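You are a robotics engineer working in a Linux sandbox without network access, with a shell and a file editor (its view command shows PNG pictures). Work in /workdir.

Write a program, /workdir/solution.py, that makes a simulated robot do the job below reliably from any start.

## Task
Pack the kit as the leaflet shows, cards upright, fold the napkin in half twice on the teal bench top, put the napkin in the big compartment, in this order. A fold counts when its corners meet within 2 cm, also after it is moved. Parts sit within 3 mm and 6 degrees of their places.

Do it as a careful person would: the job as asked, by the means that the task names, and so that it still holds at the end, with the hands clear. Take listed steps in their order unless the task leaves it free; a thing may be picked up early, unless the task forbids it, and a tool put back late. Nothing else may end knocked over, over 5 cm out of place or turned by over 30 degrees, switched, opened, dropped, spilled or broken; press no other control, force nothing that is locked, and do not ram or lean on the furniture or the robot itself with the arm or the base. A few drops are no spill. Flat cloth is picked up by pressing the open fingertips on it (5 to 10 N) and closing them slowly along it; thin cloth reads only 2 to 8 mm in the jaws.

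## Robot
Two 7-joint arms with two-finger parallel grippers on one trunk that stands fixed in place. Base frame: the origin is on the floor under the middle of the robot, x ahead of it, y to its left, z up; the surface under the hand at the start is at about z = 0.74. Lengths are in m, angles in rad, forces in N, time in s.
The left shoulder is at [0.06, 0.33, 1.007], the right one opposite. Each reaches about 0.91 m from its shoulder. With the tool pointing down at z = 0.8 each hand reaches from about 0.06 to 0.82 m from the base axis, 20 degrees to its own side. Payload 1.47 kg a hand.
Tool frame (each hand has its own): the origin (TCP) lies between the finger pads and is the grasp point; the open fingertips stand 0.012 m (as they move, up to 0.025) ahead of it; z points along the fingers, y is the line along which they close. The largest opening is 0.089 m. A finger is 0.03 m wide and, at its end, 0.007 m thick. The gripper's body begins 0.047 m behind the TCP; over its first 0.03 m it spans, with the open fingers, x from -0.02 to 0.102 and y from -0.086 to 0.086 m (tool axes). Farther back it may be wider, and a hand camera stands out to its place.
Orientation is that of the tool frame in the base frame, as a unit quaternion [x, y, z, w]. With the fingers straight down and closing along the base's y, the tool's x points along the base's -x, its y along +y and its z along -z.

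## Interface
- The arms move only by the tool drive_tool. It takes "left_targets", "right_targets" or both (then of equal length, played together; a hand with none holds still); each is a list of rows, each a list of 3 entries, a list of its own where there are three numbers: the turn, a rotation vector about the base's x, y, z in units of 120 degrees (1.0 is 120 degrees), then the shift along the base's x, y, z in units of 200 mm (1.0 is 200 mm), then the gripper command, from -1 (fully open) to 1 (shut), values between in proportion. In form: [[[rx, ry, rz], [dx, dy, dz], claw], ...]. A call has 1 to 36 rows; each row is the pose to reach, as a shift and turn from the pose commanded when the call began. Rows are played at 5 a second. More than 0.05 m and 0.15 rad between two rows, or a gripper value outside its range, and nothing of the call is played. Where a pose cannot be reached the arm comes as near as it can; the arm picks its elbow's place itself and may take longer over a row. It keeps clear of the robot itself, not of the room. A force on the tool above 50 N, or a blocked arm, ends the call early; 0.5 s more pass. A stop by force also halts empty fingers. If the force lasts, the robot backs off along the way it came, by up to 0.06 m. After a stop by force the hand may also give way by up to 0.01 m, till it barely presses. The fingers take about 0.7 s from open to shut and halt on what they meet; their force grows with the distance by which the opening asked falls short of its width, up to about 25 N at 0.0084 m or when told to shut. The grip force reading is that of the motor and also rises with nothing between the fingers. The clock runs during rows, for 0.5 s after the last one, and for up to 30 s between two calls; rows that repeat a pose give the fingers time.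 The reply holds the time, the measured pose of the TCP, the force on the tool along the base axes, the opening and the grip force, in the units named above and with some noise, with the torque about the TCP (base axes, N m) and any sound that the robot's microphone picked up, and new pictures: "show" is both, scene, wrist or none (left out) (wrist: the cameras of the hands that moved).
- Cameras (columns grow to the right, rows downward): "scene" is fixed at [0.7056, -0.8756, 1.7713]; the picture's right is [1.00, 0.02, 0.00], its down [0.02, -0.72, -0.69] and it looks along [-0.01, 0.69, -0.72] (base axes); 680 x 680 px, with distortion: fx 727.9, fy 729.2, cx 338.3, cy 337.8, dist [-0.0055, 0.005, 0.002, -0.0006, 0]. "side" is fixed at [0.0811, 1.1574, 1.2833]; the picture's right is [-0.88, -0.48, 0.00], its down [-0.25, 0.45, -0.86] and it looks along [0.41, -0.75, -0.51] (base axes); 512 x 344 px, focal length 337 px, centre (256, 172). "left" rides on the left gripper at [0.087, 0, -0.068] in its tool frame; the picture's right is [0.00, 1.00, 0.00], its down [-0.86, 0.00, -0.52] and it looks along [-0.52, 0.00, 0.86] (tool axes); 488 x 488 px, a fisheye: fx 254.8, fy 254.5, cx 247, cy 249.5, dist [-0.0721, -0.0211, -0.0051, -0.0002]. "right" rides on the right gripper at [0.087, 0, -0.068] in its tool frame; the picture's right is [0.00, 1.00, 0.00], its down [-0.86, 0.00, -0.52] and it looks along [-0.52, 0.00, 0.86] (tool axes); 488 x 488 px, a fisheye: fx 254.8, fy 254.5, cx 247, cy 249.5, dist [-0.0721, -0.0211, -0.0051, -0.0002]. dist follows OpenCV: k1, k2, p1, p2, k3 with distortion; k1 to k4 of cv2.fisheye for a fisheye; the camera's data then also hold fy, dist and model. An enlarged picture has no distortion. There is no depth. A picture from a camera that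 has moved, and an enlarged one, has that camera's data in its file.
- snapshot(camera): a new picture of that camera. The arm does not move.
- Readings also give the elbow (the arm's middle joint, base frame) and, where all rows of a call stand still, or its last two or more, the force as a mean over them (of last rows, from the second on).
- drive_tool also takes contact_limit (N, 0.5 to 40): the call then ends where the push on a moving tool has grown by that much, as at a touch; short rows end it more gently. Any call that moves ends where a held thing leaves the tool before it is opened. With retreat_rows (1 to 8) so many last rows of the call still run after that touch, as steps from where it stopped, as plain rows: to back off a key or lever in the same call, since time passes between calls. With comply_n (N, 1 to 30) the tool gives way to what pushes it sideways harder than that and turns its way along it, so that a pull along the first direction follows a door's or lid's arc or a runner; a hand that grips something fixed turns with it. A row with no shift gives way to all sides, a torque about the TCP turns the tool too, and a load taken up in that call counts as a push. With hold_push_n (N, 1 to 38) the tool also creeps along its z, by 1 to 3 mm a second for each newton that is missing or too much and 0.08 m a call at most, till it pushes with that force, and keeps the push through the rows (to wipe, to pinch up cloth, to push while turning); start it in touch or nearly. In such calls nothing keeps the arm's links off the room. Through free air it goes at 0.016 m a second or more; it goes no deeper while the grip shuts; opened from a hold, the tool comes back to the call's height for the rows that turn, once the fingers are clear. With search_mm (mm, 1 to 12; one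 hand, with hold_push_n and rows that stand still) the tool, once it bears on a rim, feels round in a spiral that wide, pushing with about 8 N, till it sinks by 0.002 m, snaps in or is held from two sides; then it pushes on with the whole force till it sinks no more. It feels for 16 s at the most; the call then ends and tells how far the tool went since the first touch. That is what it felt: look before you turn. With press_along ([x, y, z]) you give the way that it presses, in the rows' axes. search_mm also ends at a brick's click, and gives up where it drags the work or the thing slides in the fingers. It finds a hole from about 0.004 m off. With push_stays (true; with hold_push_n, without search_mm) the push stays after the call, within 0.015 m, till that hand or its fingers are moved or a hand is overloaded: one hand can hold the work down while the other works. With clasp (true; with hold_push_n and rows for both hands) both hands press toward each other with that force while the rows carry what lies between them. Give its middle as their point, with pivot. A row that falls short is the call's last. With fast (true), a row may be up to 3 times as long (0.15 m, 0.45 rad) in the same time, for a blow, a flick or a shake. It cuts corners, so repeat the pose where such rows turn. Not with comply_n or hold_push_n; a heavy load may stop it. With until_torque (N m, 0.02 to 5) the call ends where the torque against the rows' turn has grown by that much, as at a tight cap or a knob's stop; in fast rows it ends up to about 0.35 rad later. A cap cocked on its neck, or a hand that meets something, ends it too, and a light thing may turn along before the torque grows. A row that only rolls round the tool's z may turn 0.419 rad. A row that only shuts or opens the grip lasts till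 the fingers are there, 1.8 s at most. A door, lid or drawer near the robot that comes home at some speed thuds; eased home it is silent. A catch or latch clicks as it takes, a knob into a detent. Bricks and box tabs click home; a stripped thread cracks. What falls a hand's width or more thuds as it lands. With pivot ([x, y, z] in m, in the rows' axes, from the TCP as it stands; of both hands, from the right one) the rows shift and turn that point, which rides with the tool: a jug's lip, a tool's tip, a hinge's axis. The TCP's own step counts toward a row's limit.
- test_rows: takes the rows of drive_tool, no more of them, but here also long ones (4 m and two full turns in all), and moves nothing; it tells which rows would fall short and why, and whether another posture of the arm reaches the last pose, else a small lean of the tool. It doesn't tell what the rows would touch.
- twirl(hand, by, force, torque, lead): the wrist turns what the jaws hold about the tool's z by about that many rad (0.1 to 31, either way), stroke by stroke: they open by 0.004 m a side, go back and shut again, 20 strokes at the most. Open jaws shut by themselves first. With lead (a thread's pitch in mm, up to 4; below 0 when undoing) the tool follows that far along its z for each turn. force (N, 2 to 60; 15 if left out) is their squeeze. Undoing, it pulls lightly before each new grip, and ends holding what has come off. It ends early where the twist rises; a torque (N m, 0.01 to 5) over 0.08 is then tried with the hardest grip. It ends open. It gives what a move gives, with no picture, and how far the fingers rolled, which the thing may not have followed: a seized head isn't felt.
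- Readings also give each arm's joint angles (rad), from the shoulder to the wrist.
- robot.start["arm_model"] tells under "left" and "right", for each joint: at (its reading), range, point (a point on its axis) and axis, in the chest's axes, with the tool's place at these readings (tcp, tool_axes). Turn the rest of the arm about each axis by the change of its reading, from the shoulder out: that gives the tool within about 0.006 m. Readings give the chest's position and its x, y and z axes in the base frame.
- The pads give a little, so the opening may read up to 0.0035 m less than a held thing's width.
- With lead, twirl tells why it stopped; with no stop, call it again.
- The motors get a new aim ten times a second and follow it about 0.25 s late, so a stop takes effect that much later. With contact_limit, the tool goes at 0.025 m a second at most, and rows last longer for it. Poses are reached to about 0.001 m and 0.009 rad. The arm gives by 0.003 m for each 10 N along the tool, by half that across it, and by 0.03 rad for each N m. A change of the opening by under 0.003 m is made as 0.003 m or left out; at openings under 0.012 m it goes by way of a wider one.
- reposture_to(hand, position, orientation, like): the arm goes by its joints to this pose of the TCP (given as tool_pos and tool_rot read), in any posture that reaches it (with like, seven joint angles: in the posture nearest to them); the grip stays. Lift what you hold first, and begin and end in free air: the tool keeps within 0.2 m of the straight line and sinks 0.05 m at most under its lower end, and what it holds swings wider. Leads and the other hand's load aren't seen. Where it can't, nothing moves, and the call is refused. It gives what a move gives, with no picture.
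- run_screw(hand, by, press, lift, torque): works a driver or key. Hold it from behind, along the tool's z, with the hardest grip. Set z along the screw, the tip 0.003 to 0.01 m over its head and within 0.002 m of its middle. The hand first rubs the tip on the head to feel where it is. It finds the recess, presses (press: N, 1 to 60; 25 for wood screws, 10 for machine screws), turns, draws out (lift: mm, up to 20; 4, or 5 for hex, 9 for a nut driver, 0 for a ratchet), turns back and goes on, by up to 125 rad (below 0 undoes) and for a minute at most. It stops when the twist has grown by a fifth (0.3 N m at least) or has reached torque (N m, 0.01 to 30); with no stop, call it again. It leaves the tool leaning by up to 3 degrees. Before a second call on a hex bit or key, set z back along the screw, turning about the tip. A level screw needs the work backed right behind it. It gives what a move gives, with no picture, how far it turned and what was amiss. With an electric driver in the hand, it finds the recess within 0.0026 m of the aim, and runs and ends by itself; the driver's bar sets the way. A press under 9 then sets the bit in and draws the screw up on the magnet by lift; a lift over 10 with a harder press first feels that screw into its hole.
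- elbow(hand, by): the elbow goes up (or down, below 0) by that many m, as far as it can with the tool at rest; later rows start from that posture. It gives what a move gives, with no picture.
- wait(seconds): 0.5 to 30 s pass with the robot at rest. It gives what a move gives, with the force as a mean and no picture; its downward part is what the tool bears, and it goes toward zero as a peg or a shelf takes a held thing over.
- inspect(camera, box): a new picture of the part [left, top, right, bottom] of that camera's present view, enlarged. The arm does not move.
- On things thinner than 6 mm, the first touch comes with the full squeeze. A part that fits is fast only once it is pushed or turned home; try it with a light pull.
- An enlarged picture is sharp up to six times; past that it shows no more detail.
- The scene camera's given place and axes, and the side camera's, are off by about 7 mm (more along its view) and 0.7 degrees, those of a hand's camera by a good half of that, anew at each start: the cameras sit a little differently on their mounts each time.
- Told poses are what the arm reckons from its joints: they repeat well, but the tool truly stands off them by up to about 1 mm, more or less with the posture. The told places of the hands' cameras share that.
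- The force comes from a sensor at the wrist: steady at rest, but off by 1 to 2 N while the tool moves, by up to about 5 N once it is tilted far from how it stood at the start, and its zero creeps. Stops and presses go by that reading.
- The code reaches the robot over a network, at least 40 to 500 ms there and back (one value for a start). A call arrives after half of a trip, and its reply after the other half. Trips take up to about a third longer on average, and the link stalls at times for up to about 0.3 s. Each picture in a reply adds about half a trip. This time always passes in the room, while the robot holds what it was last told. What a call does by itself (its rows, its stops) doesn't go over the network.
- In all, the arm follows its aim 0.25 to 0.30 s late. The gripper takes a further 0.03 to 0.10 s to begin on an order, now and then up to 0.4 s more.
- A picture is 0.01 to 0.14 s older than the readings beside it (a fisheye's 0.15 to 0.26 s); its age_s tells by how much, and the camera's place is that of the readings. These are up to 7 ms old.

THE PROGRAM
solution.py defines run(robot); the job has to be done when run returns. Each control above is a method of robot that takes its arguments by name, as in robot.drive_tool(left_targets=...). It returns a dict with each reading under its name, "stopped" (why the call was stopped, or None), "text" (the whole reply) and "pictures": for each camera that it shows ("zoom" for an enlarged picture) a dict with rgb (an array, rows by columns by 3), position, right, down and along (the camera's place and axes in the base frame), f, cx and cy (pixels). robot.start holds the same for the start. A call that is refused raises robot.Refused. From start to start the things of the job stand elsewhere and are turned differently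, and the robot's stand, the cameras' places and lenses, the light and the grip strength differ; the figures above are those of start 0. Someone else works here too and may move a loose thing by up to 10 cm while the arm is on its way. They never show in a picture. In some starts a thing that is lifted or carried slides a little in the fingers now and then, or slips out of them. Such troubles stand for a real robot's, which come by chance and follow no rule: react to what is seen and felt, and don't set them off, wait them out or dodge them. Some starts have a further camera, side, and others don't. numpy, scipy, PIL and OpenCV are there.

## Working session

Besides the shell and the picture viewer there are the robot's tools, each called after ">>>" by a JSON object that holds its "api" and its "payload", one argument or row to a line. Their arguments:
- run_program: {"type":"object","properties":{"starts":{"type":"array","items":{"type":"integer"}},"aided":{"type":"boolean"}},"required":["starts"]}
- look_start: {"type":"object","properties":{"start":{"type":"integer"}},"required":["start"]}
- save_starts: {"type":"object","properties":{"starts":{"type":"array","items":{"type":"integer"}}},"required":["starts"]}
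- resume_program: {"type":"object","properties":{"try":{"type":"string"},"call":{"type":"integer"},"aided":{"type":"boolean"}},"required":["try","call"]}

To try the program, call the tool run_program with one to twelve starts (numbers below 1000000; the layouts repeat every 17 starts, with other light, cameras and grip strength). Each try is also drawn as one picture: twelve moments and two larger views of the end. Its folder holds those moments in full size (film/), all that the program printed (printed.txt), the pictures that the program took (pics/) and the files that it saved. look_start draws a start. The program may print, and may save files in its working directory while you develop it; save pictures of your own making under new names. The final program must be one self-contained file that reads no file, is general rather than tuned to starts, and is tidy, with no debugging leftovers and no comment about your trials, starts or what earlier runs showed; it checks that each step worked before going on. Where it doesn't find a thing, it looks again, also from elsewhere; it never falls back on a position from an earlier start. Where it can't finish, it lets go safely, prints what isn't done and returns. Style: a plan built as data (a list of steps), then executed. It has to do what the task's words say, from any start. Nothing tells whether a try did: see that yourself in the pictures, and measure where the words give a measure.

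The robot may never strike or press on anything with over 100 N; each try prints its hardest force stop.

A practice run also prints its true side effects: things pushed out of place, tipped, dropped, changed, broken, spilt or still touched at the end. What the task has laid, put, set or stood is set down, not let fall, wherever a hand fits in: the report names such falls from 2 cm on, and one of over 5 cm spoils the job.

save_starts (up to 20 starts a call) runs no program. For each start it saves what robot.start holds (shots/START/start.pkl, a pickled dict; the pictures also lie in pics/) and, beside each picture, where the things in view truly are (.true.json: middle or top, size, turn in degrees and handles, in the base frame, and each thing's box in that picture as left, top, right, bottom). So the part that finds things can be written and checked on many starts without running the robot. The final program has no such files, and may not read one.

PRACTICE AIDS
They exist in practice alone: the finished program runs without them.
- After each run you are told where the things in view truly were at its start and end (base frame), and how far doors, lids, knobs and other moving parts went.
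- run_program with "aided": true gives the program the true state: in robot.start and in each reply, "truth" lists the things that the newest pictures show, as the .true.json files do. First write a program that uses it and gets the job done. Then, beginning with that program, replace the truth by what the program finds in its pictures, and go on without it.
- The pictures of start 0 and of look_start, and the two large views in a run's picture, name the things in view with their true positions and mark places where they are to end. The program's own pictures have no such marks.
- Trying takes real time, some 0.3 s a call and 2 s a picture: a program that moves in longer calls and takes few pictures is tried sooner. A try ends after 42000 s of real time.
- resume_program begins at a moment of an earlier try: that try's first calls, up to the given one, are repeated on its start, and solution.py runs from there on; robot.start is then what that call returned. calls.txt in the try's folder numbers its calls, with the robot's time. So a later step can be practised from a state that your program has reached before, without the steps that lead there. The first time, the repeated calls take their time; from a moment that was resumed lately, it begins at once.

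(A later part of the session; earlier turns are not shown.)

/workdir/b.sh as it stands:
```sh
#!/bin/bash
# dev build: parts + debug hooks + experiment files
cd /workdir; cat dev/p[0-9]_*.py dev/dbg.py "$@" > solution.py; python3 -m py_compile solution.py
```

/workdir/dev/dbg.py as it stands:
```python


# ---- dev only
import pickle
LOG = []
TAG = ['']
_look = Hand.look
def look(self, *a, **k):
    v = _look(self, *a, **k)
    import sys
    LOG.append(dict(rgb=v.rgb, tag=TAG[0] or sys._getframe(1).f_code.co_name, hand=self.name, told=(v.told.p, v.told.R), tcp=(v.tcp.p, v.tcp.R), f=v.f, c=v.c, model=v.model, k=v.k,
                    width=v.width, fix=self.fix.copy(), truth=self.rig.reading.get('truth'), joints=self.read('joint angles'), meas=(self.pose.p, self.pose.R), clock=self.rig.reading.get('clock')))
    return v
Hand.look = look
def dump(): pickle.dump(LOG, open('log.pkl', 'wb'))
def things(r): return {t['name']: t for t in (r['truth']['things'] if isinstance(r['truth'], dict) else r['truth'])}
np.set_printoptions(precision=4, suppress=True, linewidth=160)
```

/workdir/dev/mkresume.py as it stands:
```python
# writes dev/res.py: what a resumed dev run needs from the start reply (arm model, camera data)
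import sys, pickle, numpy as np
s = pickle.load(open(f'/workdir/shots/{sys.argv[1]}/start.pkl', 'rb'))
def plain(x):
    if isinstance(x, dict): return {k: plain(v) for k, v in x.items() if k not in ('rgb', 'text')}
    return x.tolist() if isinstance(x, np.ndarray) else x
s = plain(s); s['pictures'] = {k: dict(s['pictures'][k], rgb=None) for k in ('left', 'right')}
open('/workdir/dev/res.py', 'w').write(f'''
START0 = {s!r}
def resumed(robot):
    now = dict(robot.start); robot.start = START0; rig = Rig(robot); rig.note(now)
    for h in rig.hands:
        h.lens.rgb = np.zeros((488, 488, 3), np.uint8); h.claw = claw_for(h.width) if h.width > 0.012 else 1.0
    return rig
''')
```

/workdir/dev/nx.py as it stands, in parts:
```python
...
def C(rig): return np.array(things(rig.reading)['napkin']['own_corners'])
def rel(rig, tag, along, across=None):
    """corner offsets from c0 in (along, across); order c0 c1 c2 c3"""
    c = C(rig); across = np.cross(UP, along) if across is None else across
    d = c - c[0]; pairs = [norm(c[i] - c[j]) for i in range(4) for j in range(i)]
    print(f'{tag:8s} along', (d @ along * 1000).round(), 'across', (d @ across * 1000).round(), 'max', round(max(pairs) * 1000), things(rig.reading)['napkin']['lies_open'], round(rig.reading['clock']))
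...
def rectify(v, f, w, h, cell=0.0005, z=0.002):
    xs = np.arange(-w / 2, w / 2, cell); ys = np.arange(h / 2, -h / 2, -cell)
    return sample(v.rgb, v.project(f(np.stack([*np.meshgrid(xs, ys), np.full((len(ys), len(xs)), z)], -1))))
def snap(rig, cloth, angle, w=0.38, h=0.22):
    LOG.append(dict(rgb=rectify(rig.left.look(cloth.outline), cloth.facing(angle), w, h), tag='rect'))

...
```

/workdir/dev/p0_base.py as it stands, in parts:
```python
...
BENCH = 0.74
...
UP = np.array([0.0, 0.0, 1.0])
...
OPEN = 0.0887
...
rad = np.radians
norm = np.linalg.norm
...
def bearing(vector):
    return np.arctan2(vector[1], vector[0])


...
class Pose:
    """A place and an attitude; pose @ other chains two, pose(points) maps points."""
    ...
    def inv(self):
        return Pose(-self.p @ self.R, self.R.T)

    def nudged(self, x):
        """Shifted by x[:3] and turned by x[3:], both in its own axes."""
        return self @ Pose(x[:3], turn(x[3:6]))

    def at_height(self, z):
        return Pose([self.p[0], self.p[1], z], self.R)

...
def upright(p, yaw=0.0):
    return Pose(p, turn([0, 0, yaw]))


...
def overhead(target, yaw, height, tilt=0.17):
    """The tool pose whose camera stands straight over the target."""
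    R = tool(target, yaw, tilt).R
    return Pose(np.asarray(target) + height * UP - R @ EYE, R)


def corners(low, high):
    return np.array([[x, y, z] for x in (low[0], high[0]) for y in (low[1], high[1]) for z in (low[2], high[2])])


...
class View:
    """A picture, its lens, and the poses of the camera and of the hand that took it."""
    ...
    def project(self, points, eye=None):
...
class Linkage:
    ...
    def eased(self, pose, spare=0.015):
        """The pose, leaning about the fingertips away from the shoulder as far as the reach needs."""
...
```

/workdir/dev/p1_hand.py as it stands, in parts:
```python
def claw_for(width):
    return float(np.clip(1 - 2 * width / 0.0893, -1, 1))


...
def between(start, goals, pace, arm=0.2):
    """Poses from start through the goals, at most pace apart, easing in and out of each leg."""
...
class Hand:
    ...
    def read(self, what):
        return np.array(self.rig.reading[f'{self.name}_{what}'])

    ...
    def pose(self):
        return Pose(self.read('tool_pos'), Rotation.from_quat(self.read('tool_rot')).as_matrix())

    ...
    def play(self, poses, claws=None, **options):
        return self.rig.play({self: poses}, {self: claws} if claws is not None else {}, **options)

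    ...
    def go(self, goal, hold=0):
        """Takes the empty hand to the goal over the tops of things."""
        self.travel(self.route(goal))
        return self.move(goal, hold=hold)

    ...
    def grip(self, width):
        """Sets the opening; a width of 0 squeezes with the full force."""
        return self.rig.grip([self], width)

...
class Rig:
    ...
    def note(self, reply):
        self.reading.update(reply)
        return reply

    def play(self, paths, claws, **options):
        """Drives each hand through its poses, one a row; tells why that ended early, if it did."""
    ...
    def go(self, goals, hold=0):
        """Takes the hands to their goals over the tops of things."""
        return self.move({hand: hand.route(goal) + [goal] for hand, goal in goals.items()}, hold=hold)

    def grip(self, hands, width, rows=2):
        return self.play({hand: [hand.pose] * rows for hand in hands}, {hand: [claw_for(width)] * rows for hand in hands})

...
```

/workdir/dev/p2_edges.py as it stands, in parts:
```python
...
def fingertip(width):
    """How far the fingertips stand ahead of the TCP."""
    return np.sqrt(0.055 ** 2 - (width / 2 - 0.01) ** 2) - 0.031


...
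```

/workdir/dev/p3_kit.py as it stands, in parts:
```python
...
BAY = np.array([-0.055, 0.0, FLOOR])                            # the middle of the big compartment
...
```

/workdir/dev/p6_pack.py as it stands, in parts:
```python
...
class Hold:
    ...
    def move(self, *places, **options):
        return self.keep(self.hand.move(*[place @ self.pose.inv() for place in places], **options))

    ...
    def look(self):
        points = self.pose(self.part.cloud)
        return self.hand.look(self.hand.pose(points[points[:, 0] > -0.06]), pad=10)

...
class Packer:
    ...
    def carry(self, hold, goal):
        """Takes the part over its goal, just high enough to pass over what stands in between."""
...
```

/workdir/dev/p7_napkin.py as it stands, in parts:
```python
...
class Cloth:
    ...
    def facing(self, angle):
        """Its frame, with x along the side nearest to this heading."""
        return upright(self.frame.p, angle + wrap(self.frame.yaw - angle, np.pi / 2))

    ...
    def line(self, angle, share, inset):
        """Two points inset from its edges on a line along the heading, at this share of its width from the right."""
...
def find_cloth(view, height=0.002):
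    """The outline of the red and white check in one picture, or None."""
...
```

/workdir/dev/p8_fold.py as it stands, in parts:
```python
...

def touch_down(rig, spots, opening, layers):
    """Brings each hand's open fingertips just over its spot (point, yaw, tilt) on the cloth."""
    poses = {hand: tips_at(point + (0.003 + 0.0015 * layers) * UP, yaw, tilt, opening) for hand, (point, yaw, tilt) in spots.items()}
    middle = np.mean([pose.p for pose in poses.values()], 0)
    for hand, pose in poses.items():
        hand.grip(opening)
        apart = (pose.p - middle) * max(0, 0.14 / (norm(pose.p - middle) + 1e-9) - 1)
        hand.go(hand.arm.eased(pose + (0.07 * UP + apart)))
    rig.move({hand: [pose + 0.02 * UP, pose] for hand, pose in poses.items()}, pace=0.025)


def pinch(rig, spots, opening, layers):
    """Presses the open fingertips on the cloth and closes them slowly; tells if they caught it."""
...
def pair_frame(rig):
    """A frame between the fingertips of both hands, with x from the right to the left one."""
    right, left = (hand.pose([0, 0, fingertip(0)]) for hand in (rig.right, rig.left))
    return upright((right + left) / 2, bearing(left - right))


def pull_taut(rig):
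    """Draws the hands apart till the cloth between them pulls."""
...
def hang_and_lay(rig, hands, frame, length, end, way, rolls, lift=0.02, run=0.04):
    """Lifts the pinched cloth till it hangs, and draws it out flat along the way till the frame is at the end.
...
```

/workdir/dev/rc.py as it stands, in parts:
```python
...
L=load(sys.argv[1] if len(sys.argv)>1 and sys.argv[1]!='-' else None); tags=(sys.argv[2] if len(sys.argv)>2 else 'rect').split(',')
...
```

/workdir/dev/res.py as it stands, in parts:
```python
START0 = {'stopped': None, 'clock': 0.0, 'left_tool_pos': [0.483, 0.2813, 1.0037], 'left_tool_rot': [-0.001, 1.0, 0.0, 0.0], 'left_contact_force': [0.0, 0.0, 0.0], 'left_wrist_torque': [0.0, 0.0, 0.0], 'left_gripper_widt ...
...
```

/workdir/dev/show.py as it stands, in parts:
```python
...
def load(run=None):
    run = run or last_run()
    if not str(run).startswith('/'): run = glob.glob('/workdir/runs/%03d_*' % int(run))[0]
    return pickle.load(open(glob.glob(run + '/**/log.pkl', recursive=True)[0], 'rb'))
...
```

```bash
cd /workdir; for r in 041_start0 041_start6 028_start0 027_start0; do echo == $r; cut -c1-220 runs/$r/printed.txt | head -32; done
```

```text
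== 041_start0
fix [-0.121, 0.828, -4.708, 3.537, -2.117, 0.71] box [0.6451, 0.0637, 0.74] 0.0157
drag None
draw_napkin_near [305. 302. 311. 309.] 68
pinch None [('right', 0.002, 25.2), ('left', 0.002, 24.0)]
taut 0.2802 2.05
hang     lower-top (along, across): A [-6.  4.] B [-9. -3.]
laid     lower-top (along, across): A [-6. -0.] B [-5. -1.]
fold 1   lower-top (along, across): A [-6.2  1.2] B [-5.  -0.6] len 318 317
fold_first [317. 321. 155. 147.] 130
pinch None [('right', 0.0027, 24.9), ('left', 0.0095, 24.8)]
hang     along [ 0. -7. 36. 32.] across [  0.  22. -87. -79.] max 117 0.09 172
Traceback (most recent call last):
  File "solution.py", line 1540, in run
    try: napkin_steps(rig, box, see_napkin(rig, box([0, 0.36, 0])), (draw_napkin_near, fold_first, fold_second, stow_napkin))
         ~~~~~~~~~~~~^^^^^^^^^^^^^^^^^^^^^^^^^^^^^^^^^^^^^^^^^^^^^^^^^^^^^^^^^^^^^^^^^^^^^^^^^^^^^^^^^^^^^^^^^^^^^^^^^^^^^^^^
  File "solution.py", line 1529, in napkin_steps
    cloth = step(rig, box, cloth)
  File "solution.py", line 1454, in fold_second
    hang_and_lay(rig, rig.hands, pair_frame(rig), length, crease, way, ROLLS2)
    ~~~~~~~~~~~~^^^^^^^^^^^^^^^^^^^^^^^^^^^^^^^^^^^^^^^^^^^^^^^^^^^^^^^^^^^^^^
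  File "solution.py", line 1407, in hang_and_lay
    assert not stopped, stopped
           ^^^^^^^^^^^
AssertionError: out of reach: row 21 (row 21: the arm is stretched; short by 0.018 m and 0.052 rad)
== 041_start6
fix [1.403, -2.353, -3.31, 1.895, -3.08, 6.692] box [0.5824, -0.0573, 0.74] 0.0374
drag None
draw_napkin_near [305. 302. 310. 311.] 83
pinch None [('right', 0.0021, 24.7), ('left', 0.0021, 27.8)]
taut 0.2817 1.5
hang     lower-top (along, across): A [-5.  4.] B [-6.  1.]
laid     lower-top (along, across): A [-5. -1.] B [-6. -6.]
fold 1   lower-top (along, across): A [-5.5 -1.4] B [-5.8 -5.9] len 318 318
fold_first [320. 317. 155. 156.] 154
pinch None [('right', 0.0028, 28.0), ('left', 0.0028, 27.8)]
hang     along [ 0.  8. 19.  2.] across [  0.  -4. -15.  -5.] max 28 0.07 194
laid     along [ 0. -6.  8. -1.] across [  0.  -6. -15.  -3.] max 17 0.25 200
 UNWIND left False [-35. -57.  52. 150.  34.  46. 112.] [-35. -57.  52. 150.  34.  46. 112.]
fold 2   along [ 0. -5.  7.  1.] across [  0.  -5. -15.  -3.] max 17 0.26 229
fold_second [153. 156. 160. 161.] 229
pinch None [('left', 0.0032, 28.1)]
hang     along [ 0. 46. 33. 11.] across [ 0.  5. -2. -2.] max 57 0.1 257
laid     along [ 0.  5. 12.  1.] across [  0.   4. -11.  -2.] max 17 0.18 263
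stowed   along [ 0.  4. 12.  1.] across [  0.   3. -12.  -2.] max 17 0.2 275
== 028_start0
left [-0.0779  0.909  -4.7328  4.2149 -2.7039  0.0529] 0.9624639076034649
slide None [('left', 0.002, 7.0, 24.9)]
slid [[416, 480, 741], [525, 214, 741], [819, 317, 741], [699, 609, 741]] 0.91
draw_napkin_near [[287, 511, 741], [321, 203, 741], [627, 235, 741], [587, 545, 741]] 0.92
[306. 300. 308. 305.] 60.9
slide None [('right', 0.002, 8.2, 24.7), ('left', 0.002, 7.0, 23.6)]
slid [[300, 517, 741], [337, 201, 741], [617, 230, 741], [579, 547, 741]] 0.88
taut 0.269 0.14 0.002 0.002
taut 0.2731 0.17 0.002 0.002
taut 0.277 0.02 0.002 0.002
taut 0.2806 0.46 0.002 0.002
taut 0.2828 2.63 0.002 0.002
hang None
hang [[507, 514, 773], [229, 363, 769], [224, 359, 770], [505, 507, 770]] 0.09
[(0.002, 23.5), (0.002, 25.1)]
laid [[535, 466, 742], [259, 309, 741], [255, 301, 741], [530, 462, 741]] 0.49
fold_first [[533, 463, 742], [257, 309, 741], [254, 300, 741], [529, 460, 741]] 0.52
[320. 321. 157. 149.] 110.9
slide None [('right', 0.0027, 9.8, 24.9), ('left', 0.0105, 10.9, 24.9)]
slid [[521, 447, 742], [281, 316, 741], [276, 306, 741], [517, 445, 741]] 0.44
slide None [('left', 0.0067, 9.9, 5.2)]
slid [[509, 449, 742], [285, 327, 741], [278, 313, 741], [516, 446, 741]] 0.43
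hang None
hang [[531, 438, 800], [521, 428, 794], [525, 414, 779], [530, 422, 785]] 0.06
[(0.0027, 24.4), (0.0027, 24.8)]
Traceback (most recent call last):
  File "solution.py", line 925, in run
    cloth = step(rig, box, cloth); own(rig, step.__name__)
== 027_start0
left [-0.0002  0.7936 -4.714   3.2431 -2.967   1.2102] 0.9605199807414541
slide None [('left', 0.002, 7.4, 24.0)]
slid [[416, 480, 741], [525, 214, 741], [819, 317, 741], [699, 609, 741]] 0.91
draw_napkin_near [[291, 509, 741], [319, 205, 741], [625, 229, 741], [592, 540, 741]] 0.92
[306. 299. 308. 303.] 60.5
slide None [('right', 0.002, 7.3, 24.7), ('left', 0.0065, 7.7, 2.0)]
slid [[306, 518, 741], [333, 202, 741], [614, 224, 741], [585, 542, 741]] 0.88
taut 0.2668 -0.05 0.002 0.002
taut 0.2704 0.05 0.002 0.002
taut 0.2744 0.2 0.002 0.002
taut 0.2783 0.36 0.002 0.002
taut 0.2817 2.18 0.002 0.002
hang None
hang [[538, 496, 770], [239, 403, 768], [236, 392, 766], [537, 490, 769]] 0.06
[(0.002, 25.1), (0.002, 24.6)]
lay stopped in row 2 (left hand): the arm was blocked (arm near the other arm); the commanded pose is now the measured one
laid [[538, 497, 768], [240, 395, 766], [238, 383, 765], [536, 492, 768]] 0.06
fold_first [[519, 487, 741], [232, 397, 740], [227, 395, 741], [521, 483, 743]] 0.3
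[326. 315. 105.  91.] 108.0
slide None [('right', 0.0, -0.1, 20.2), ('left', 0.0, 9.2, 19.5)]
slid [[519, 487, 741], [232, 397, 740], [227, 395, 741], [521, 483, 743]] 0.3
Traceback (most recent call last):
  File "solution.py", line 917, in run
    cloth = step(rig, box, cloth); own(rig, step.__name__)
  File "solution.py", line 860, in fold_second
    assert pinch(rig, back_to_back(rig, *cloth.line(rad(110), 0.5 - SHIFT / 2 / length, INSET)), 0.054, 2, cloth.facing(rad(20)).R[:, 0])
           ~~~~~^^^^^^^^^^^^^^^^^^^^^^^^^^^^^^^^^^^^^^^^^^^^^^^^^^^^^^^^^^^^^^^^^^^^^^^^^^^^^^^^^^^^^^^^^^^^^^^^^^^^^^^^^^^^^^^^^^^^^^^^^
AssertionError
```

```bash
cd /workdir; cut -c1-110 runs/041_start6/calls.txt | sed -n '30,62p'; python3 - <<'E'
import json,glob
for s in range(17):
    try: t=json.load(open(glob.glob(f'shots/{s}/pics/*scene*.true.json')[0]))
    except Exception as e: print(s,e); continue
    th=t['things'] if isinstance(t,dict) else t
    print(s,[(x['name'],x.get('centre') or x.get('top'),x.get('size')) for x in th if 'bench' in x['name'] or 'table' in x['name']])
print([x['name'] for x in th])
E
```

```text
30 56.2 s drive_tool
31 58.1 s drive_tool
32 59.9 s drive_tool
33 60.3 s snapshot
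34 62.1 s drive_tool
35 63.4 s drive_tool
36 64.7 s drive_tool
37 66.0 s drive_tool
38 67.5 s drive_tool
39 69.3 s drive_tool
40 74.0 s drive_tool
41 75.3 s drive_tool
42 76.9 s drive_tool
43 78.6 s drive_tool
44 80.0 s drive_tool
45 81.3 s drive_tool
46 83.2 s drive_tool
47 83.7 s snapshot
48 85.7 s drive_tool
49 86.9 s drive_tool
50 88.9 s drive_tool
51 90.8 s drive_tool
52 92.8 s drive_tool
53 94.9 s drive_tool
54 96.5 s drive_tool
55 98.2 s drive_tool
56 99.3 s drive_tool
57 101.8 s drive_tool
58 104.3 s drive_tool
59 105.8 s drive_tool
60 107.6 s drive_tool
61 112.5 s drive_tool
62 114.1 s drive_tool
0 [('teal bench top', [0.663, 0.19, 0.74], [1.18, 0.84])]
1 [('teal bench top', [0.613, 0.14, 0.74], [1.18, 0.84])]
2 [('teal bench top', [0.613, 0.19, 0.74], [1.18, 0.84])]
3 [('teal bench top', [0.613, 0.04, 0.74], [1.18, 0.84])]
4 [('teal bench top', [0.613, -0.01, 0.74], [1.18, 0.84])]
5 [('teal bench top', [0.613, 0.09, 0.74], [1.18, 0.84])]
6 [('teal bench top', [0.613, 0.09, 0.74], [1.18, 0.84])]
7 [('teal bench top', [0.613, 0.09, 0.74], [1.18, 0.84])]
8 [('teal bench top', [0.613, 0.04, 0.74], [1.18, 0.84])]
9 [('teal bench top', [0.613, 0.09, 0.74], [1.18, 0.84])]
10 [('teal bench top', [0.613, 0.09, 0.74], [1.18, 0.84])]
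11 [('teal bench top', [0.613, -0.01, 0.74], [1.18, 0.84])]
12 [('teal bench top', [0.613, 0.09, 0.74], [1.18, 0.84])]
13 [('teal bench top', [0.613, 0.09, 0.74], [1.18, 0.84])]
14 [('teal bench top', [0.613, 0.09, 0.74], [1.18, 0.84])]
15 [('teal bench top', [0.613, 0.09, 0.74], [1.18, 0.84])]
16 [('teal bench top', [0.613, -0.01, 0.74], [1.18, 0.84])]
['gift box', 'dill seed jar', 'mustard seed jar', 'chilli flake jar', 'peppercorn jar', 'garlic bulb', 'salt pot', 'vinegar bottle', 'wooden tamper', 'box divider', 'gift card', 'kit price ticket', 'napkin', 'teal bench top', 'big compartment', 'cup tread']
```

```bash
cd /workdir; python3 dev/mkresume.py 6; python3 - <<'E'
import re
s=open('dev/p8_fold.py').read()
s=s.replace('''    touch_down(rig, spots, opening, layers)
    widths = np''','''    touch_down(rig, spots, opening, layers)
    return gather(rig, spots, opening, layers)


def gather(rig, spots, opening, layers):
    widths = np''')
open('dev/p8_fold.py','w').write(s)
E
cat > dev/e8.py <<'E'
def run(robot):
    rig = resumed(robot); L, R = rig.left, rig.right
    L.fix = np.array([1.403,-2.353,-3.31,1.895,-3.08,6.692])/1000; box = upright([0.5824,-0.0573,BENCH], 0.0374)
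    try:
        c = C(rig); print(c)
        f = pair_frame(rig); mids = [(c[0]+c[3])/2, (c[1]+c[2])/2]; print('mids in pair frame', (f.inv()(mids)*1000).round(1))
        side = f.R[:, 1]
        rig.move({R: [R.pose + 0.004 * side], L: [L.pose + 0.001 * side]}, hold=1)
        gather(rig, [R, L], 0.036, 1); pull_taut(rig)
        strip = upright([0.43, 0.317, BENCH + 0.005], rad(30)); way = -strip.R[:, 1]
        hang_and_lay(rig, rig.hands, pair_frame(rig), 0.158, strip + 0.079 * way, way, (rad(22), rad(10)))
    finally: dump()
E
./b.sh dev/cal.py dev/nx.py dev/res.py dev/e8.py
```

```text
(no output)
```

>>> {"api": "resume_program", "payload": {
  "try": "041_start6",
  "call": 60,
  "aided": true
}}

```text
start 6: the program ran to its end; ended at 136 s after 11 calls; force stops 0; side effects: pk napkin is still touched; picture: runs/042_start6/film.png
truly, at the start (base frame, m): gift box middle [0.583, -0.058, 0.758], turned -88.0 degrees; dill seed jar middle [0.415, -0.346, 0.773], turned 85.0 degrees; mustard seed jar middle [0.558, -0.281, 0.773], turned 135.0 degrees; chilli flake jar middle [0.852, -0.201, 0.773], turned -104.0 degrees; peppercorn jar middle [0.643, -0.349, 0.773], turned 100.0 degrees; garlic bulb middle [0.716, -0.377, 0.766], turned 59.0 degrees; salt pot middle [0.292, -0.299, 0.769], turned -120.0 degrees; vinegar bottle middle [0.54, -0.346, 0.793], turned -172.0 degrees; wooden tamper middle [0.341, -0.135, 0.785], turned 136.0 degrees; box divider middle [0.584, -0.217, 0.767], turned 0.0 degrees; gift card middle [0.754, -0.216, 0.773], turned 0.0 degrees; kit price ticket middle [0.841, -0.297, 0.769], turned -97.0 degrees; napkin middle [0.631, 0.345, 0.742], its own corners [[0.456, 0.475, 0.741], [0.501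, 0.172, 0.741], [0.806, 0.211, 0.741], [0.759, 0.523, 0.741]], 92% lying open; teal bench top top [0.613, 0.09, 0.74], turned -90.0 degrees; big compartment top [0.527, -0.06, 0.746], turned -88.0 degrees; divider rack middle [0.639, -0.217, 0.748], turned 0.0 degrees
truly, at the end (base frame, m): gift box middle [0.583, -0.058, 0.758], turned -88.0 degrees; dill seed jar middle [0.415, -0.346, 0.773], turned 85.0 degrees; mustard seed jar middle [0.558, -0.281, 0.773], turned 135.0 degrees; chilli flake jar middle [0.852, -0.201, 0.773], turned -104.0 degrees; peppercorn jar middle [0.643, -0.349, 0.773], turned 100.0 degrees; garlic bulb middle [0.716, -0.377, 0.766], turned 59.0 degrees; salt pot middle [0.292, -0.299, 0.769], turned -120.0 degrees; vinegar bottle middle [0.54, -0.346, 0.793], turned -172.0 degrees; wooden tamper middle [0.341, -0.135, 0.785], turned 136.0 degrees; box divider middle [0.584, -0.217, 0.767], turned 0.0 degrees; gift card middle [0.754, -0.216, 0.773], turned 0.0 degrees; kit price ticket middle [0.841, -0.297, 0.769], turned -97.0 degrees; napkin middle [0.434, 0.308, 0.741], its own corners [[0.536, 0.456, 0.742], [0.259, 0.297, 0.741], [0.257, 0.294, 0.741], [0.534, 0.452, 0.741]], 49% lying open; teal bench top top [0.613, 0.09, 0.74], turned -90.0 degrees; big compartment top [0.527, -0.06, 0.746], turned -88.0 degrees; pickling kit leaflet middle [0.918, 0.158, 0.873], turned -94.0 degrees
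[[0.277 0.401 0.741]
 [0.295 0.087 0.741]
 [0.602 0.106 0.741]
 [0.58  0.418 0.741]]
mids in pair frame [[ 154.4   -0.6   -4. ]
 [-159.3   -1.6   -4. ]]
pinch None [('right', 0.0021, 27.3), ('left', 0.0021, 27.7)]
taut 0.2819 1.89
hang     lower-top (along, across): A [-6.  2.] B [-4.  3.]
laid     lower-top (along, across): A [-4. -2.] B [-4. -1.]
```

```bash
cd /workdir; cut -c1-60 runs/041_start6/calls.txt | awk '$2>205 && $2<260' | tr '\n' ';'
```

```text
107 205.4 s drive_tool;108 207.3 s drive_tool;109 209.4 s drive_tool;110 211.5 s drive_tool;111 213.5 s drive_tool;112 214.7 s drive_tool;113 216.8 s drive_tool;114 218.3 s drive_tool;115 219.7 s drive_tool;116 221.2 s drive_tool;117 224.3 s drive_tool;118 227.1 s drive_tool;119 228.9 s drive_tool;120 229.3 s snapshot;121 230.0 s inspect;122 232.0 s drive_tool;123 233.1 s drive_tool;124 234.7 s drive_tool;125 236.2 s drive_tool;126 237.9 s drive_tool;127 239.7 s drive_tool;128 249.8 s drive_tool;129 251.4 s drive_tool;130 256.9 s drive_tool;131 257.4 s snapshot;132 257.9 s snapshot;
```

```bash
cd /workdir; cat >> dev/nx.py <<'E'
def zoom(rig, point, half=0.16, cam='scene', tag='z'):
    v = View(START0['pictures'][cam] | {'rgb': None}) if False else None
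    d = rig.robot.snapshot(camera=cam)['pictures'][cam] if cam not in CAMS else CAMS[cam]; CAMS[cam] = d
    v = View(d); px = v.project(np.array(point)); h = half * v.f[0] / norm(np.array(point) - v.eye.p)
    b = np.clip([px - h, px + h], 0, np.array(d['rgb'].shape[1::-1])).ravel().astype(int).tolist()
    r = rig.note(rig.robot.inspect(camera=cam, box=b)); LOG.append(dict(rgb=r['pictures']['zoom']['rgb'], tag=tag))
CAMS = {}
E
cat > dev/e9.py <<'E'
def run(robot):
    rig = resumed(robot); L, R = rig.left, rig.right
    L.fix = np.array([1.403,-2.353,-3.31,1.895,-3.08,6.692])/1000; box = upright([0.5824,-0.0573,BENCH], 0.0374)
    try:
        gather(rig, [L], 0.044, 4)
        frame = upright(L.pose([0, 0, fingertip(0)]), L.pose.yaw); grip = frame.inv() @ L.pose
        def P(f, a): return f.nudged([0, 0, 0, 0, rad(a), 0])
        base = frame.at_height(BENCH); back = frame.R[:, 0]
        up = [P(base + (0.09 * UP + 0.015 * back), 38), P(base + (0.17 * UP + 0.05 * back), 65)]
        end = upright(box(BAY + [0, -0.06, 0.008]), box.yaw + np.pi / 2); b2 = end.R[:, 0]
        print(rig.carry({L: grip}, between(frame, up, 0.025)), np.degrees(L.read('joint angles')).round())
        over = P(end + (0.2 * UP + 0.16 * b2), 65)
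        print(rig.carry({L: grip}, between(up[-1], [up[-1].at_height(over.p[2]), over], 0.035) + [over] * 2), np.degrees(L.read('joint angles')).round())
        zoom(rig, over.p - 0.08 * UP); rel(rig, 'hang', -UP, box.R[:, 0])
        mid = P(end + (0.075 * UP + 0.075 * b2), 38)
        print(rig.carry({L: grip}, between(over, [P(end + (0.135 * UP + 0.145 * b2), 60), mid], 0.02)))
        zoom(rig, mid.p - 0.03 * UP)
        print(rig.carry({L: grip}, between(mid, [P(end + (0.015 * UP + 0.02 * b2), 10), end], 0.02)), np.degrees(L.read('joint angles')).round())
        rel(rig, 'laid', b2)
        widths = np.concatenate([np.linspace(0, 0.05, 9), [0.05] * 3])
        print(L.play([L.pose] * len(widths), [claw_for(w) for w in widths], hold_push_n=4, press_along=[0, 0, -1]))
        L.move(L.arm.eased(L.pose + 0.1 * UP)); L.grip(OPEN)
        L.go(L.arm.eased(overhead(box(BAY), 0.3, 0.22)), hold=3)
        LOG.append(dict(rgb=rectify(L.look(box(BAY + corners([-.11, -.11, 0], [.11, .11, .03]))), box @ Pose(BAY), 0.24, 0.24), tag='rect')); rel(rig, 'stowed', b2)
    finally: dump()
E
./b.sh dev/cal.py dev/nx.py dev/res.py dev/e9.py; cat dev/rc.py
```

```text
import sys; sys.path.insert(0,'/workdir/dev')
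from show import *
L=load(sys.argv[1] if len(sys.argv)>1 and sys.argv[1]!='-' else None); tags=(sys.argv[2] if len(sys.argv)>2 else 'rect').split(',')
ims=[l['rgb'] for l in L if l['tag'] in tags]; H=int(sys.argv[3]) if len(sys.argv)>3 else 400
ims=[cv2.resize(i,(int(i.shape[1]*H/i.shape[0]),H),interpolation=cv2.INTER_AREA) for i in ims]
rows=[[]]
for i in ims:
    if sum(j.shape[1] for j in rows[-1])+i.shape[1]>1600: rows.append([])
    rows[-1].append(i)
rows=[np.hstack(r) for r in rows]; W=max(r.shape[1] for r in rows)
cv2.imwrite('/tmp/m1.png',np.vstack([np.pad(r,((0,0),(0,W-r.shape[1]),(0,0))) for r in rows])[...,::-1])
```

>>> {"api": "resume_program", "payload": {
  "try": "041_start6",
  "call": 127,
  "aided": true
}}

```text
start 6: the program ran to its end; ended at 281 s after 17 calls; force stops 0; side effects: none; picture: runs/043_start6/film.png
truly, at the start (base frame, m): gift box middle [0.583, -0.058, 0.758], turned -88.0 degrees; dill seed jar middle [0.415, -0.346, 0.773], turned 85.0 degrees; mustard seed jar middle [0.558, -0.281, 0.773], turned 135.0 degrees; chilli flake jar middle [0.852, -0.201, 0.773], turned -104.0 degrees; peppercorn jar middle [0.643, -0.349, 0.773], turned 100.0 degrees; garlic bulb middle [0.716, -0.377, 0.766], turned 59.0 degrees; salt pot middle [0.292, -0.299, 0.769], turned -120.0 degrees; vinegar bottle middle [0.54, -0.346, 0.793], turned -172.0 degrees; wooden tamper middle [0.341, -0.135, 0.785], turned 136.0 degrees; box divider middle [0.584, -0.217, 0.767], turned 0.0 degrees; gift card middle [0.754, -0.216, 0.773], turned 0.0 degrees; kit price ticket middle [0.841, -0.297, 0.769], turned -97.0 degrees; napkin middle [0.631, 0.345, 0.742], its own corners [[0.456, 0.475, 0.741], [0.501, 0.172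, 0.741], [0.806, 0.211, 0.741], [0.759, 0.523, 0.741]], 92% lying open; teal bench top top [0.613, 0.09, 0.74], turned -90.0 degrees; big compartment top [0.527, -0.06, 0.746], turned -88.0 degrees; divider rack middle [0.639, -0.217, 0.748], turned 0.0 degrees
truly, at the end (base frame, m): gift box middle [0.583, -0.058, 0.758], turned -88.0 degrees; dill seed jar middle [0.415, -0.346, 0.773], turned 85.0 degrees; mustard seed jar middle [0.558, -0.281, 0.773], turned 135.0 degrees; chilli flake jar middle [0.852, -0.201, 0.773], turned -104.0 degrees; peppercorn jar middle [0.643, -0.349, 0.773], turned 100.0 degrees; garlic bulb middle [0.716, -0.377, 0.766], turned 59.0 degrees; salt pot middle [0.292, -0.299, 0.769], turned -120.0 degrees; vinegar bottle middle [0.54, -0.346, 0.793], turned -172.0 degrees; wooden tamper middle [0.341, -0.135, 0.785], turned 136.0 degrees; box divider middle [0.584, -0.217, 0.767], turned 0.0 degrees; gift card middle [0.754, -0.216, 0.773], turned 0.0 degrees; kit price ticket middle [0.841, -0.297, 0.769], turned -97.0 degrees; napkin middle [0.515, -0.058, 0.756], its own corners [[0.441, 0.002, 0.747], [0.449, -0.022, 0.747], [0.473, 0.026, 0.747], [0.445, 0.001, 0.747]], 21% lying open; teal bench top top [0.613, 0.09, 0.74], turned -90.0 degrees; big compartment top [0.527, -0.06, 0.746], turned -88.0 degrees; divider rack middle [0.639, -0.217, 0.748], turned 0.0 degrees
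pinch None [('left', 0.0032, 28.0)]
None [-23.  64.  44.  49.   4. 118.  45.]
None [-50.  19.  65. 125.  67.  50.  56.]
hang     along [ 0.  0. 15. -3.] across [ 0. -9.  3. -7.] max 34 0.07 258
None
None [ 41.  47.   4.  79.  -5.  54. 138.]
laid     along [  0. -19.  31.  -0.] across [  0.  -6. -25.  -3.] max 54 0.17 266
None
stowed   along [  0. -24.  23.  -1.] across [  0.  -7. -33.  -4.] max 54 0.21 280
```

```bash
cd /workdir; python3 dev/rc.py runs/043_start6 z,rect 450
```

```text
Traceback (most recent call last):
  File "/workdir/dev/rc.py", line 3, in <module>
    L=load(sys.argv[1] if len(sys.argv)>1 and sys.argv[1]!='-' else None); tags=(sys.argv[2] if len(sys.argv)>2 else 'rect').split(',')
  File "/workdir/dev/show.py", line 5, in load
    if not str(run).startswith('/'): run = glob.glob('/workdir/runs/%03d_*' % int(run))[0]
                                                                              ~~~^^^^^
ValueError: invalid literal for int() with base 10: 'runs/043_start6'
```

View /tmp/m1.png

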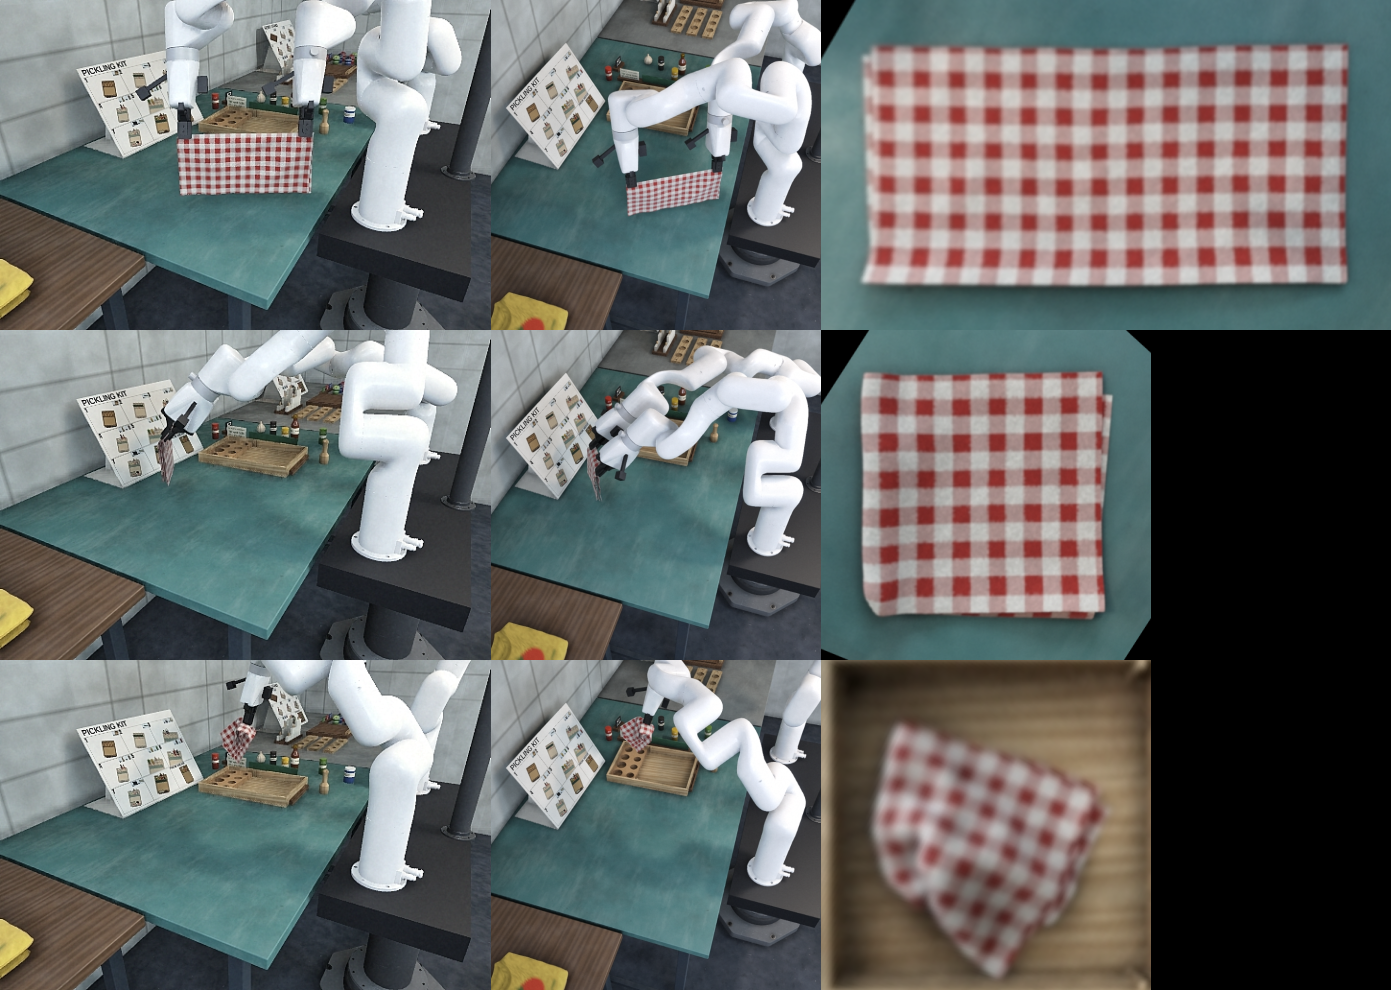

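```bash
cd /workdir; python3 dev/rc.py 43 z,rect 400
```

```text
(no output)
```

View /tmp/m1.png

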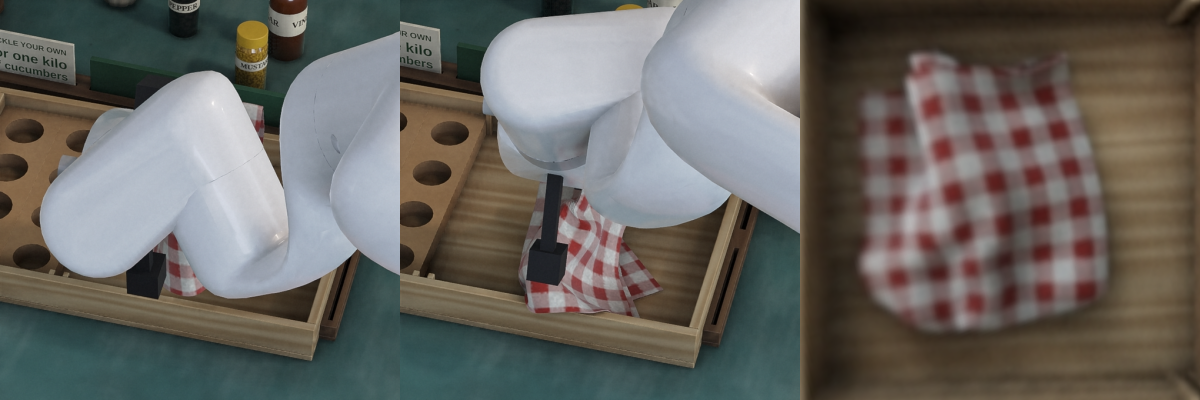

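```bash
cd /workdir
cat > dev/e9.py <<'E'
def run(robot):
    rig = resumed(robot); L, R = rig.left, rig.right
    L.fix = np.array([1.403,-2.353,-3.31,1.895,-3.08,6.692])/1000; box = upright([0.5824,-0.0573,BENCH], 0.0374)
    try:
        cloth = find_cloth(L.look()); f = cloth.facing(rad(30)); print(f.p, np.degrees(f.yaw)); rel(rig, 'before', f.R[:, 0])
        touch_down(rig, {L: (f.p, f.yaw - rad(90), 0.0)}, 0.085, 4)
        goal = upright(box([BAY[0], 0.118 + 0.15, 0]), box.yaw + rad(90))
        end = goal @ f.inv() @ L.pose
        print(L.play([L.pose] * 6 + between(L.pose, [end], 0.02, 0.25), hold_push_n=3, press_along=[0, 0, -1]))
        L.move(L.pose + 0.04 * UP); L.grip(OPEN)
        L.go(overhead(goal.p, 0, 0.27), hold=3); cloth = find_cloth(L.look()); snap(rig, cloth, rad(90), 0.24, 0.24)
        back = cloth.facing(rad(90)).R[:, 0]; rel(rig, 'turned', back); print(cloth.frame.p - goal.p, np.degrees(cloth.facing(rad(90)).yaw - goal.yaw))
        point, far = cloth.line(rad(90), 0.5, 0.013)
        pinch(rig, {L: (point, bearing(far - point) - np.pi, 0.0)}, 0.03, 4)
        frame = upright(L.pose([0, 0, fingertip(0)]), L.pose.yaw); grip = frame.inv() @ L.pose
        def at(y, z): return upright(box([BAY[0], y, z]), box.yaw - rad(90))
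        print(rig.carry({L: grip}, between(frame, [at(0.135, 0.055), at(0.07, 0.055)], 0.015)))
        zoom(rig, box([BAY[0], 0.12, 0.03]), 0.14)
        print(rig.carry({L: grip}, between(at(0.07, 0.055), [at(-0.02, 0.03), at(-0.075, 0.014)], 0.015)))
        rel(rig, 'laid', back)
        widths = np.concatenate([np.linspace(0, 0.04, 7), [0.04] * 2])
        print(L.play([L.pose] * len(widths), [claw_for(w) for w in widths], hold_push_n=4, press_along=[0, 0, -1]))
        L.move(L.arm.eased(L.pose + 0.1 * UP)); L.grip(OPEN)
        L.go(L.arm.eased(overhead(box(BAY), -0.5, 0.25)), hold=3)
        LOG.append(dict(rgb=rectify(L.look(), box @ Pose(BAY), 0.24, 0.24), tag='rect')); rel(rig, 'stowed', back)
    finally: dump()
E
./b.sh dev/cal.py dev/nx.py dev/res.py dev/e9.py
```

```text
(no output)
```

>>> {"api": "resume_program", "payload": {
  "try": "041_start6",
  "call": 121,
  "aided": true
}}

```text
start 6: the program ran to its end; ended at 301 s after 36 calls; force stops 0; side effects: none; picture: runs/044_start6/film.png
truly, at the start (base frame, m): gift box middle [0.583, -0.058, 0.758], turned -88.0 degrees; dill seed jar middle [0.415, -0.346, 0.773], turned 85.0 degrees; mustard seed jar middle [0.558, -0.281, 0.773], turned 135.0 degrees; chilli flake jar middle [0.852, -0.201, 0.773], turned -104.0 degrees; peppercorn jar middle [0.643, -0.349, 0.773], turned 100.0 degrees; garlic bulb middle [0.716, -0.377, 0.766], turned 59.0 degrees; salt pot middle [0.292, -0.299, 0.769], turned -120.0 degrees; vinegar bottle middle [0.54, -0.346, 0.793], turned -172.0 degrees; wooden tamper middle [0.341, -0.135, 0.785], turned 136.0 degrees; box divider middle [0.584, -0.217, 0.767], turned 0.0 degrees; gift card middle [0.754, -0.216, 0.773],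 turned 0.0 degrees; kit price ticket middle [0.841, -0.297, 0.769], turned -97.0 degrees; napkin middle [0.631, 0.345, 0.742], its own corners [[0.456, 0.475, 0.741], [0.501, 0.172, 0.741], [0.806, 0.211, 0.741], [0.759, 0.523, 0.741]], 92% lying open; teal bench top top [0.613, 0.09, 0.74], turned -90.0 degrees; big compartment top [0.527, -0.06, 0.746], turned -88.0 degrees; divider rack middle [0.639, -0.217, 0.748], turned 0.0 degrees
truly, at the end (base frame, m): gift box middle [0.583, -0.058, 0.758], turned -88.0 degrees; dill seed jar middle [0.415, -0.346, 0.773], turned 85.0 degrees; mustard seed jar middle [0.558, -0.281, 0.773], turned 135.0 degrees; chilli flake jar middle [0.852, -0.201, 0.773], turned -104.0 degrees; peppercorn jar middle [0.643, -0.349, 0.773], turned 100.0 degrees; garlic bulb middle [0.716, -0.377, 0.766], turned 59.0 degrees; salt pot middle [0.292, -0.299, 0.769], turned -120.0 degrees; vinegar bottle middle [0.54, -0.346, 0.793], turned -172.0 degrees; wooden tamper middle [0.341, -0.135, 0.785], turned 136.0 degrees; box divider middle [0.584, -0.217, 0.767], turned 0.0 degrees; gift card middle [0.754, -0.216, 0.773], turned 0.0 degrees; kit price ticket middle [0.841, -0.297, 0.769], turned -97.0 degrees; napkin middle [0.531, -0.061, 0.75], its own corners [[0.465, 0.012, 0.751], [0.467, 0.022, 0.747], [0.477, 0.035, 0.747], [0.461, 0.023, 0.75]], 26% lying open; teal bench top top [0.613, 0.09, 0.74], turned -90.0 degrees; big compartment top [0.527, -0.06, 0.746], turned -88.0 degrees; divider rack middle [0.639, -0.217, 0.748], turned 0.0 degrees
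[0.5692 0.2313 0.74  ] 32.938682556152344
before   along [ 0. -5.  7.  1.] across [  0.  -5. -15.  -3.] max 17 0.26 230
None
turned   along [ 0. -4.  8.  0.] across [  0.  -6. -15.  -3.] max 17 0.26 254
[-0.0012 -0.0001  0.    ] -2.1428621537892845
pinch None [('left', 0.0018, 27.8)]
None
None
laid     along [ 0. 13. 26. 15.] across [  0.  -4. -14.   2.] max 30 0.25 287
None
stowed   along [ 0. 10. 23. 11.] across [  0.  -2. -12.   4.] max 26 0.26 300
```

```bash
cd /workdir; python3 dev/rc.py 44 z,rect 400
```

```text
(no output)
```

View /tmp/m1.png

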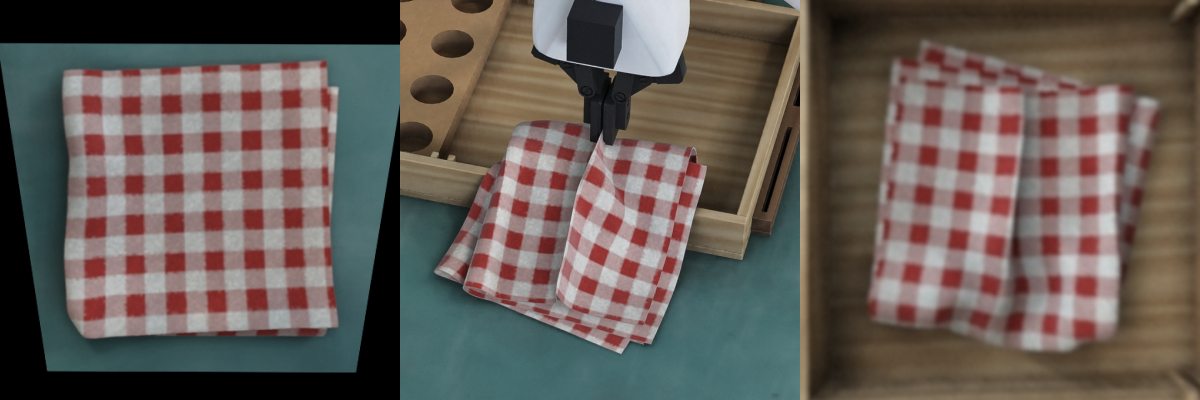

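```bash
cd /workdir; cut -c1-60 runs/044_start6/calls.txt | awk '$2>250 && $2<285' | tr '\n' ';'
```

```text
132 250.4 s drive_tool;133 251.7 s drive_tool;134 252.8 s drive_tool;135 254.5 s drive_tool;136 254.9 s snapshot;137 255.6 s inspect;138 257.7 s drive_tool;139 258.8 s drive_tool;140 261.2 s drive_tool;141 263.5 s drive_tool;142 265.1 s drive_tool;143 266.8 s drive_tool;144 277.0 s drive_tool;145 279.1 s drive_tool;146 282.5 s drive_tool;147 282.9 s snapshot;148 283.4 s inspect;
```

```bash
cd /workdir; cat > dev/e9.py <<'E'
def run(robot):
    rig = resumed(robot); L, R = rig.left, rig.right
    L.fix = np.array([1.403,-2.353,-3.31,1.895,-3.08,6.692])/1000; box = upright([0.5824,-0.0573,BENCH], 0.0374)
    try:
        back = -L.pose.R[:, 0]; L.move(L.pose + (0.004 * back + 0.003 * UP)); L.grip(0.048); L.move(L.pose + -0.003 * UP)
        gather(rig, [L], 0.048, 4)
        frame = upright(L.pose([0, 0, fingertip(0)]), L.pose.yaw); grip = frame.inv() @ L.pose
        def at(y, z): return upright(box([BAY[0], y, z]), box.yaw - rad(90))
        print(rig.carry({L: grip}, between(frame, [at(0.135, 0.055), at(0.07, 0.055)], 0.015)))
        zoom(rig, box([BAY[0], 0.12, 0.03]), 0.14)
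        print(rig.carry({L: grip}, between(at(0.07, 0.055), [at(-0.02, 0.03), at(-0.07, 0.014)], 0.015)))
        rel(rig, 'laid', back)
        widths = np.concatenate([np.linspace(0, 0.055, 10), [0.055] * 2])
        print(L.play([L.pose] * len(widths), [claw_for(w) for w in widths], hold_push_n=4, press_along=[0, 0, -1]))
        L.move(L.arm.eased(L.pose + 0.1 * UP)); L.grip(OPEN)
        L.go(L.arm.eased(overhead(box(BAY), -0.5, 0.25)), hold=3)
        LOG.append(dict(rgb=rectify(L.look(), box @ Pose(BAY), 0.24, 0.24), tag='rect')); rel(rig, 'stowed', back)
    finally: dump()
E
./b.sh dev/cal.py dev/nx.py dev/res.py dev/e9.py
```

```text
(no output)
```

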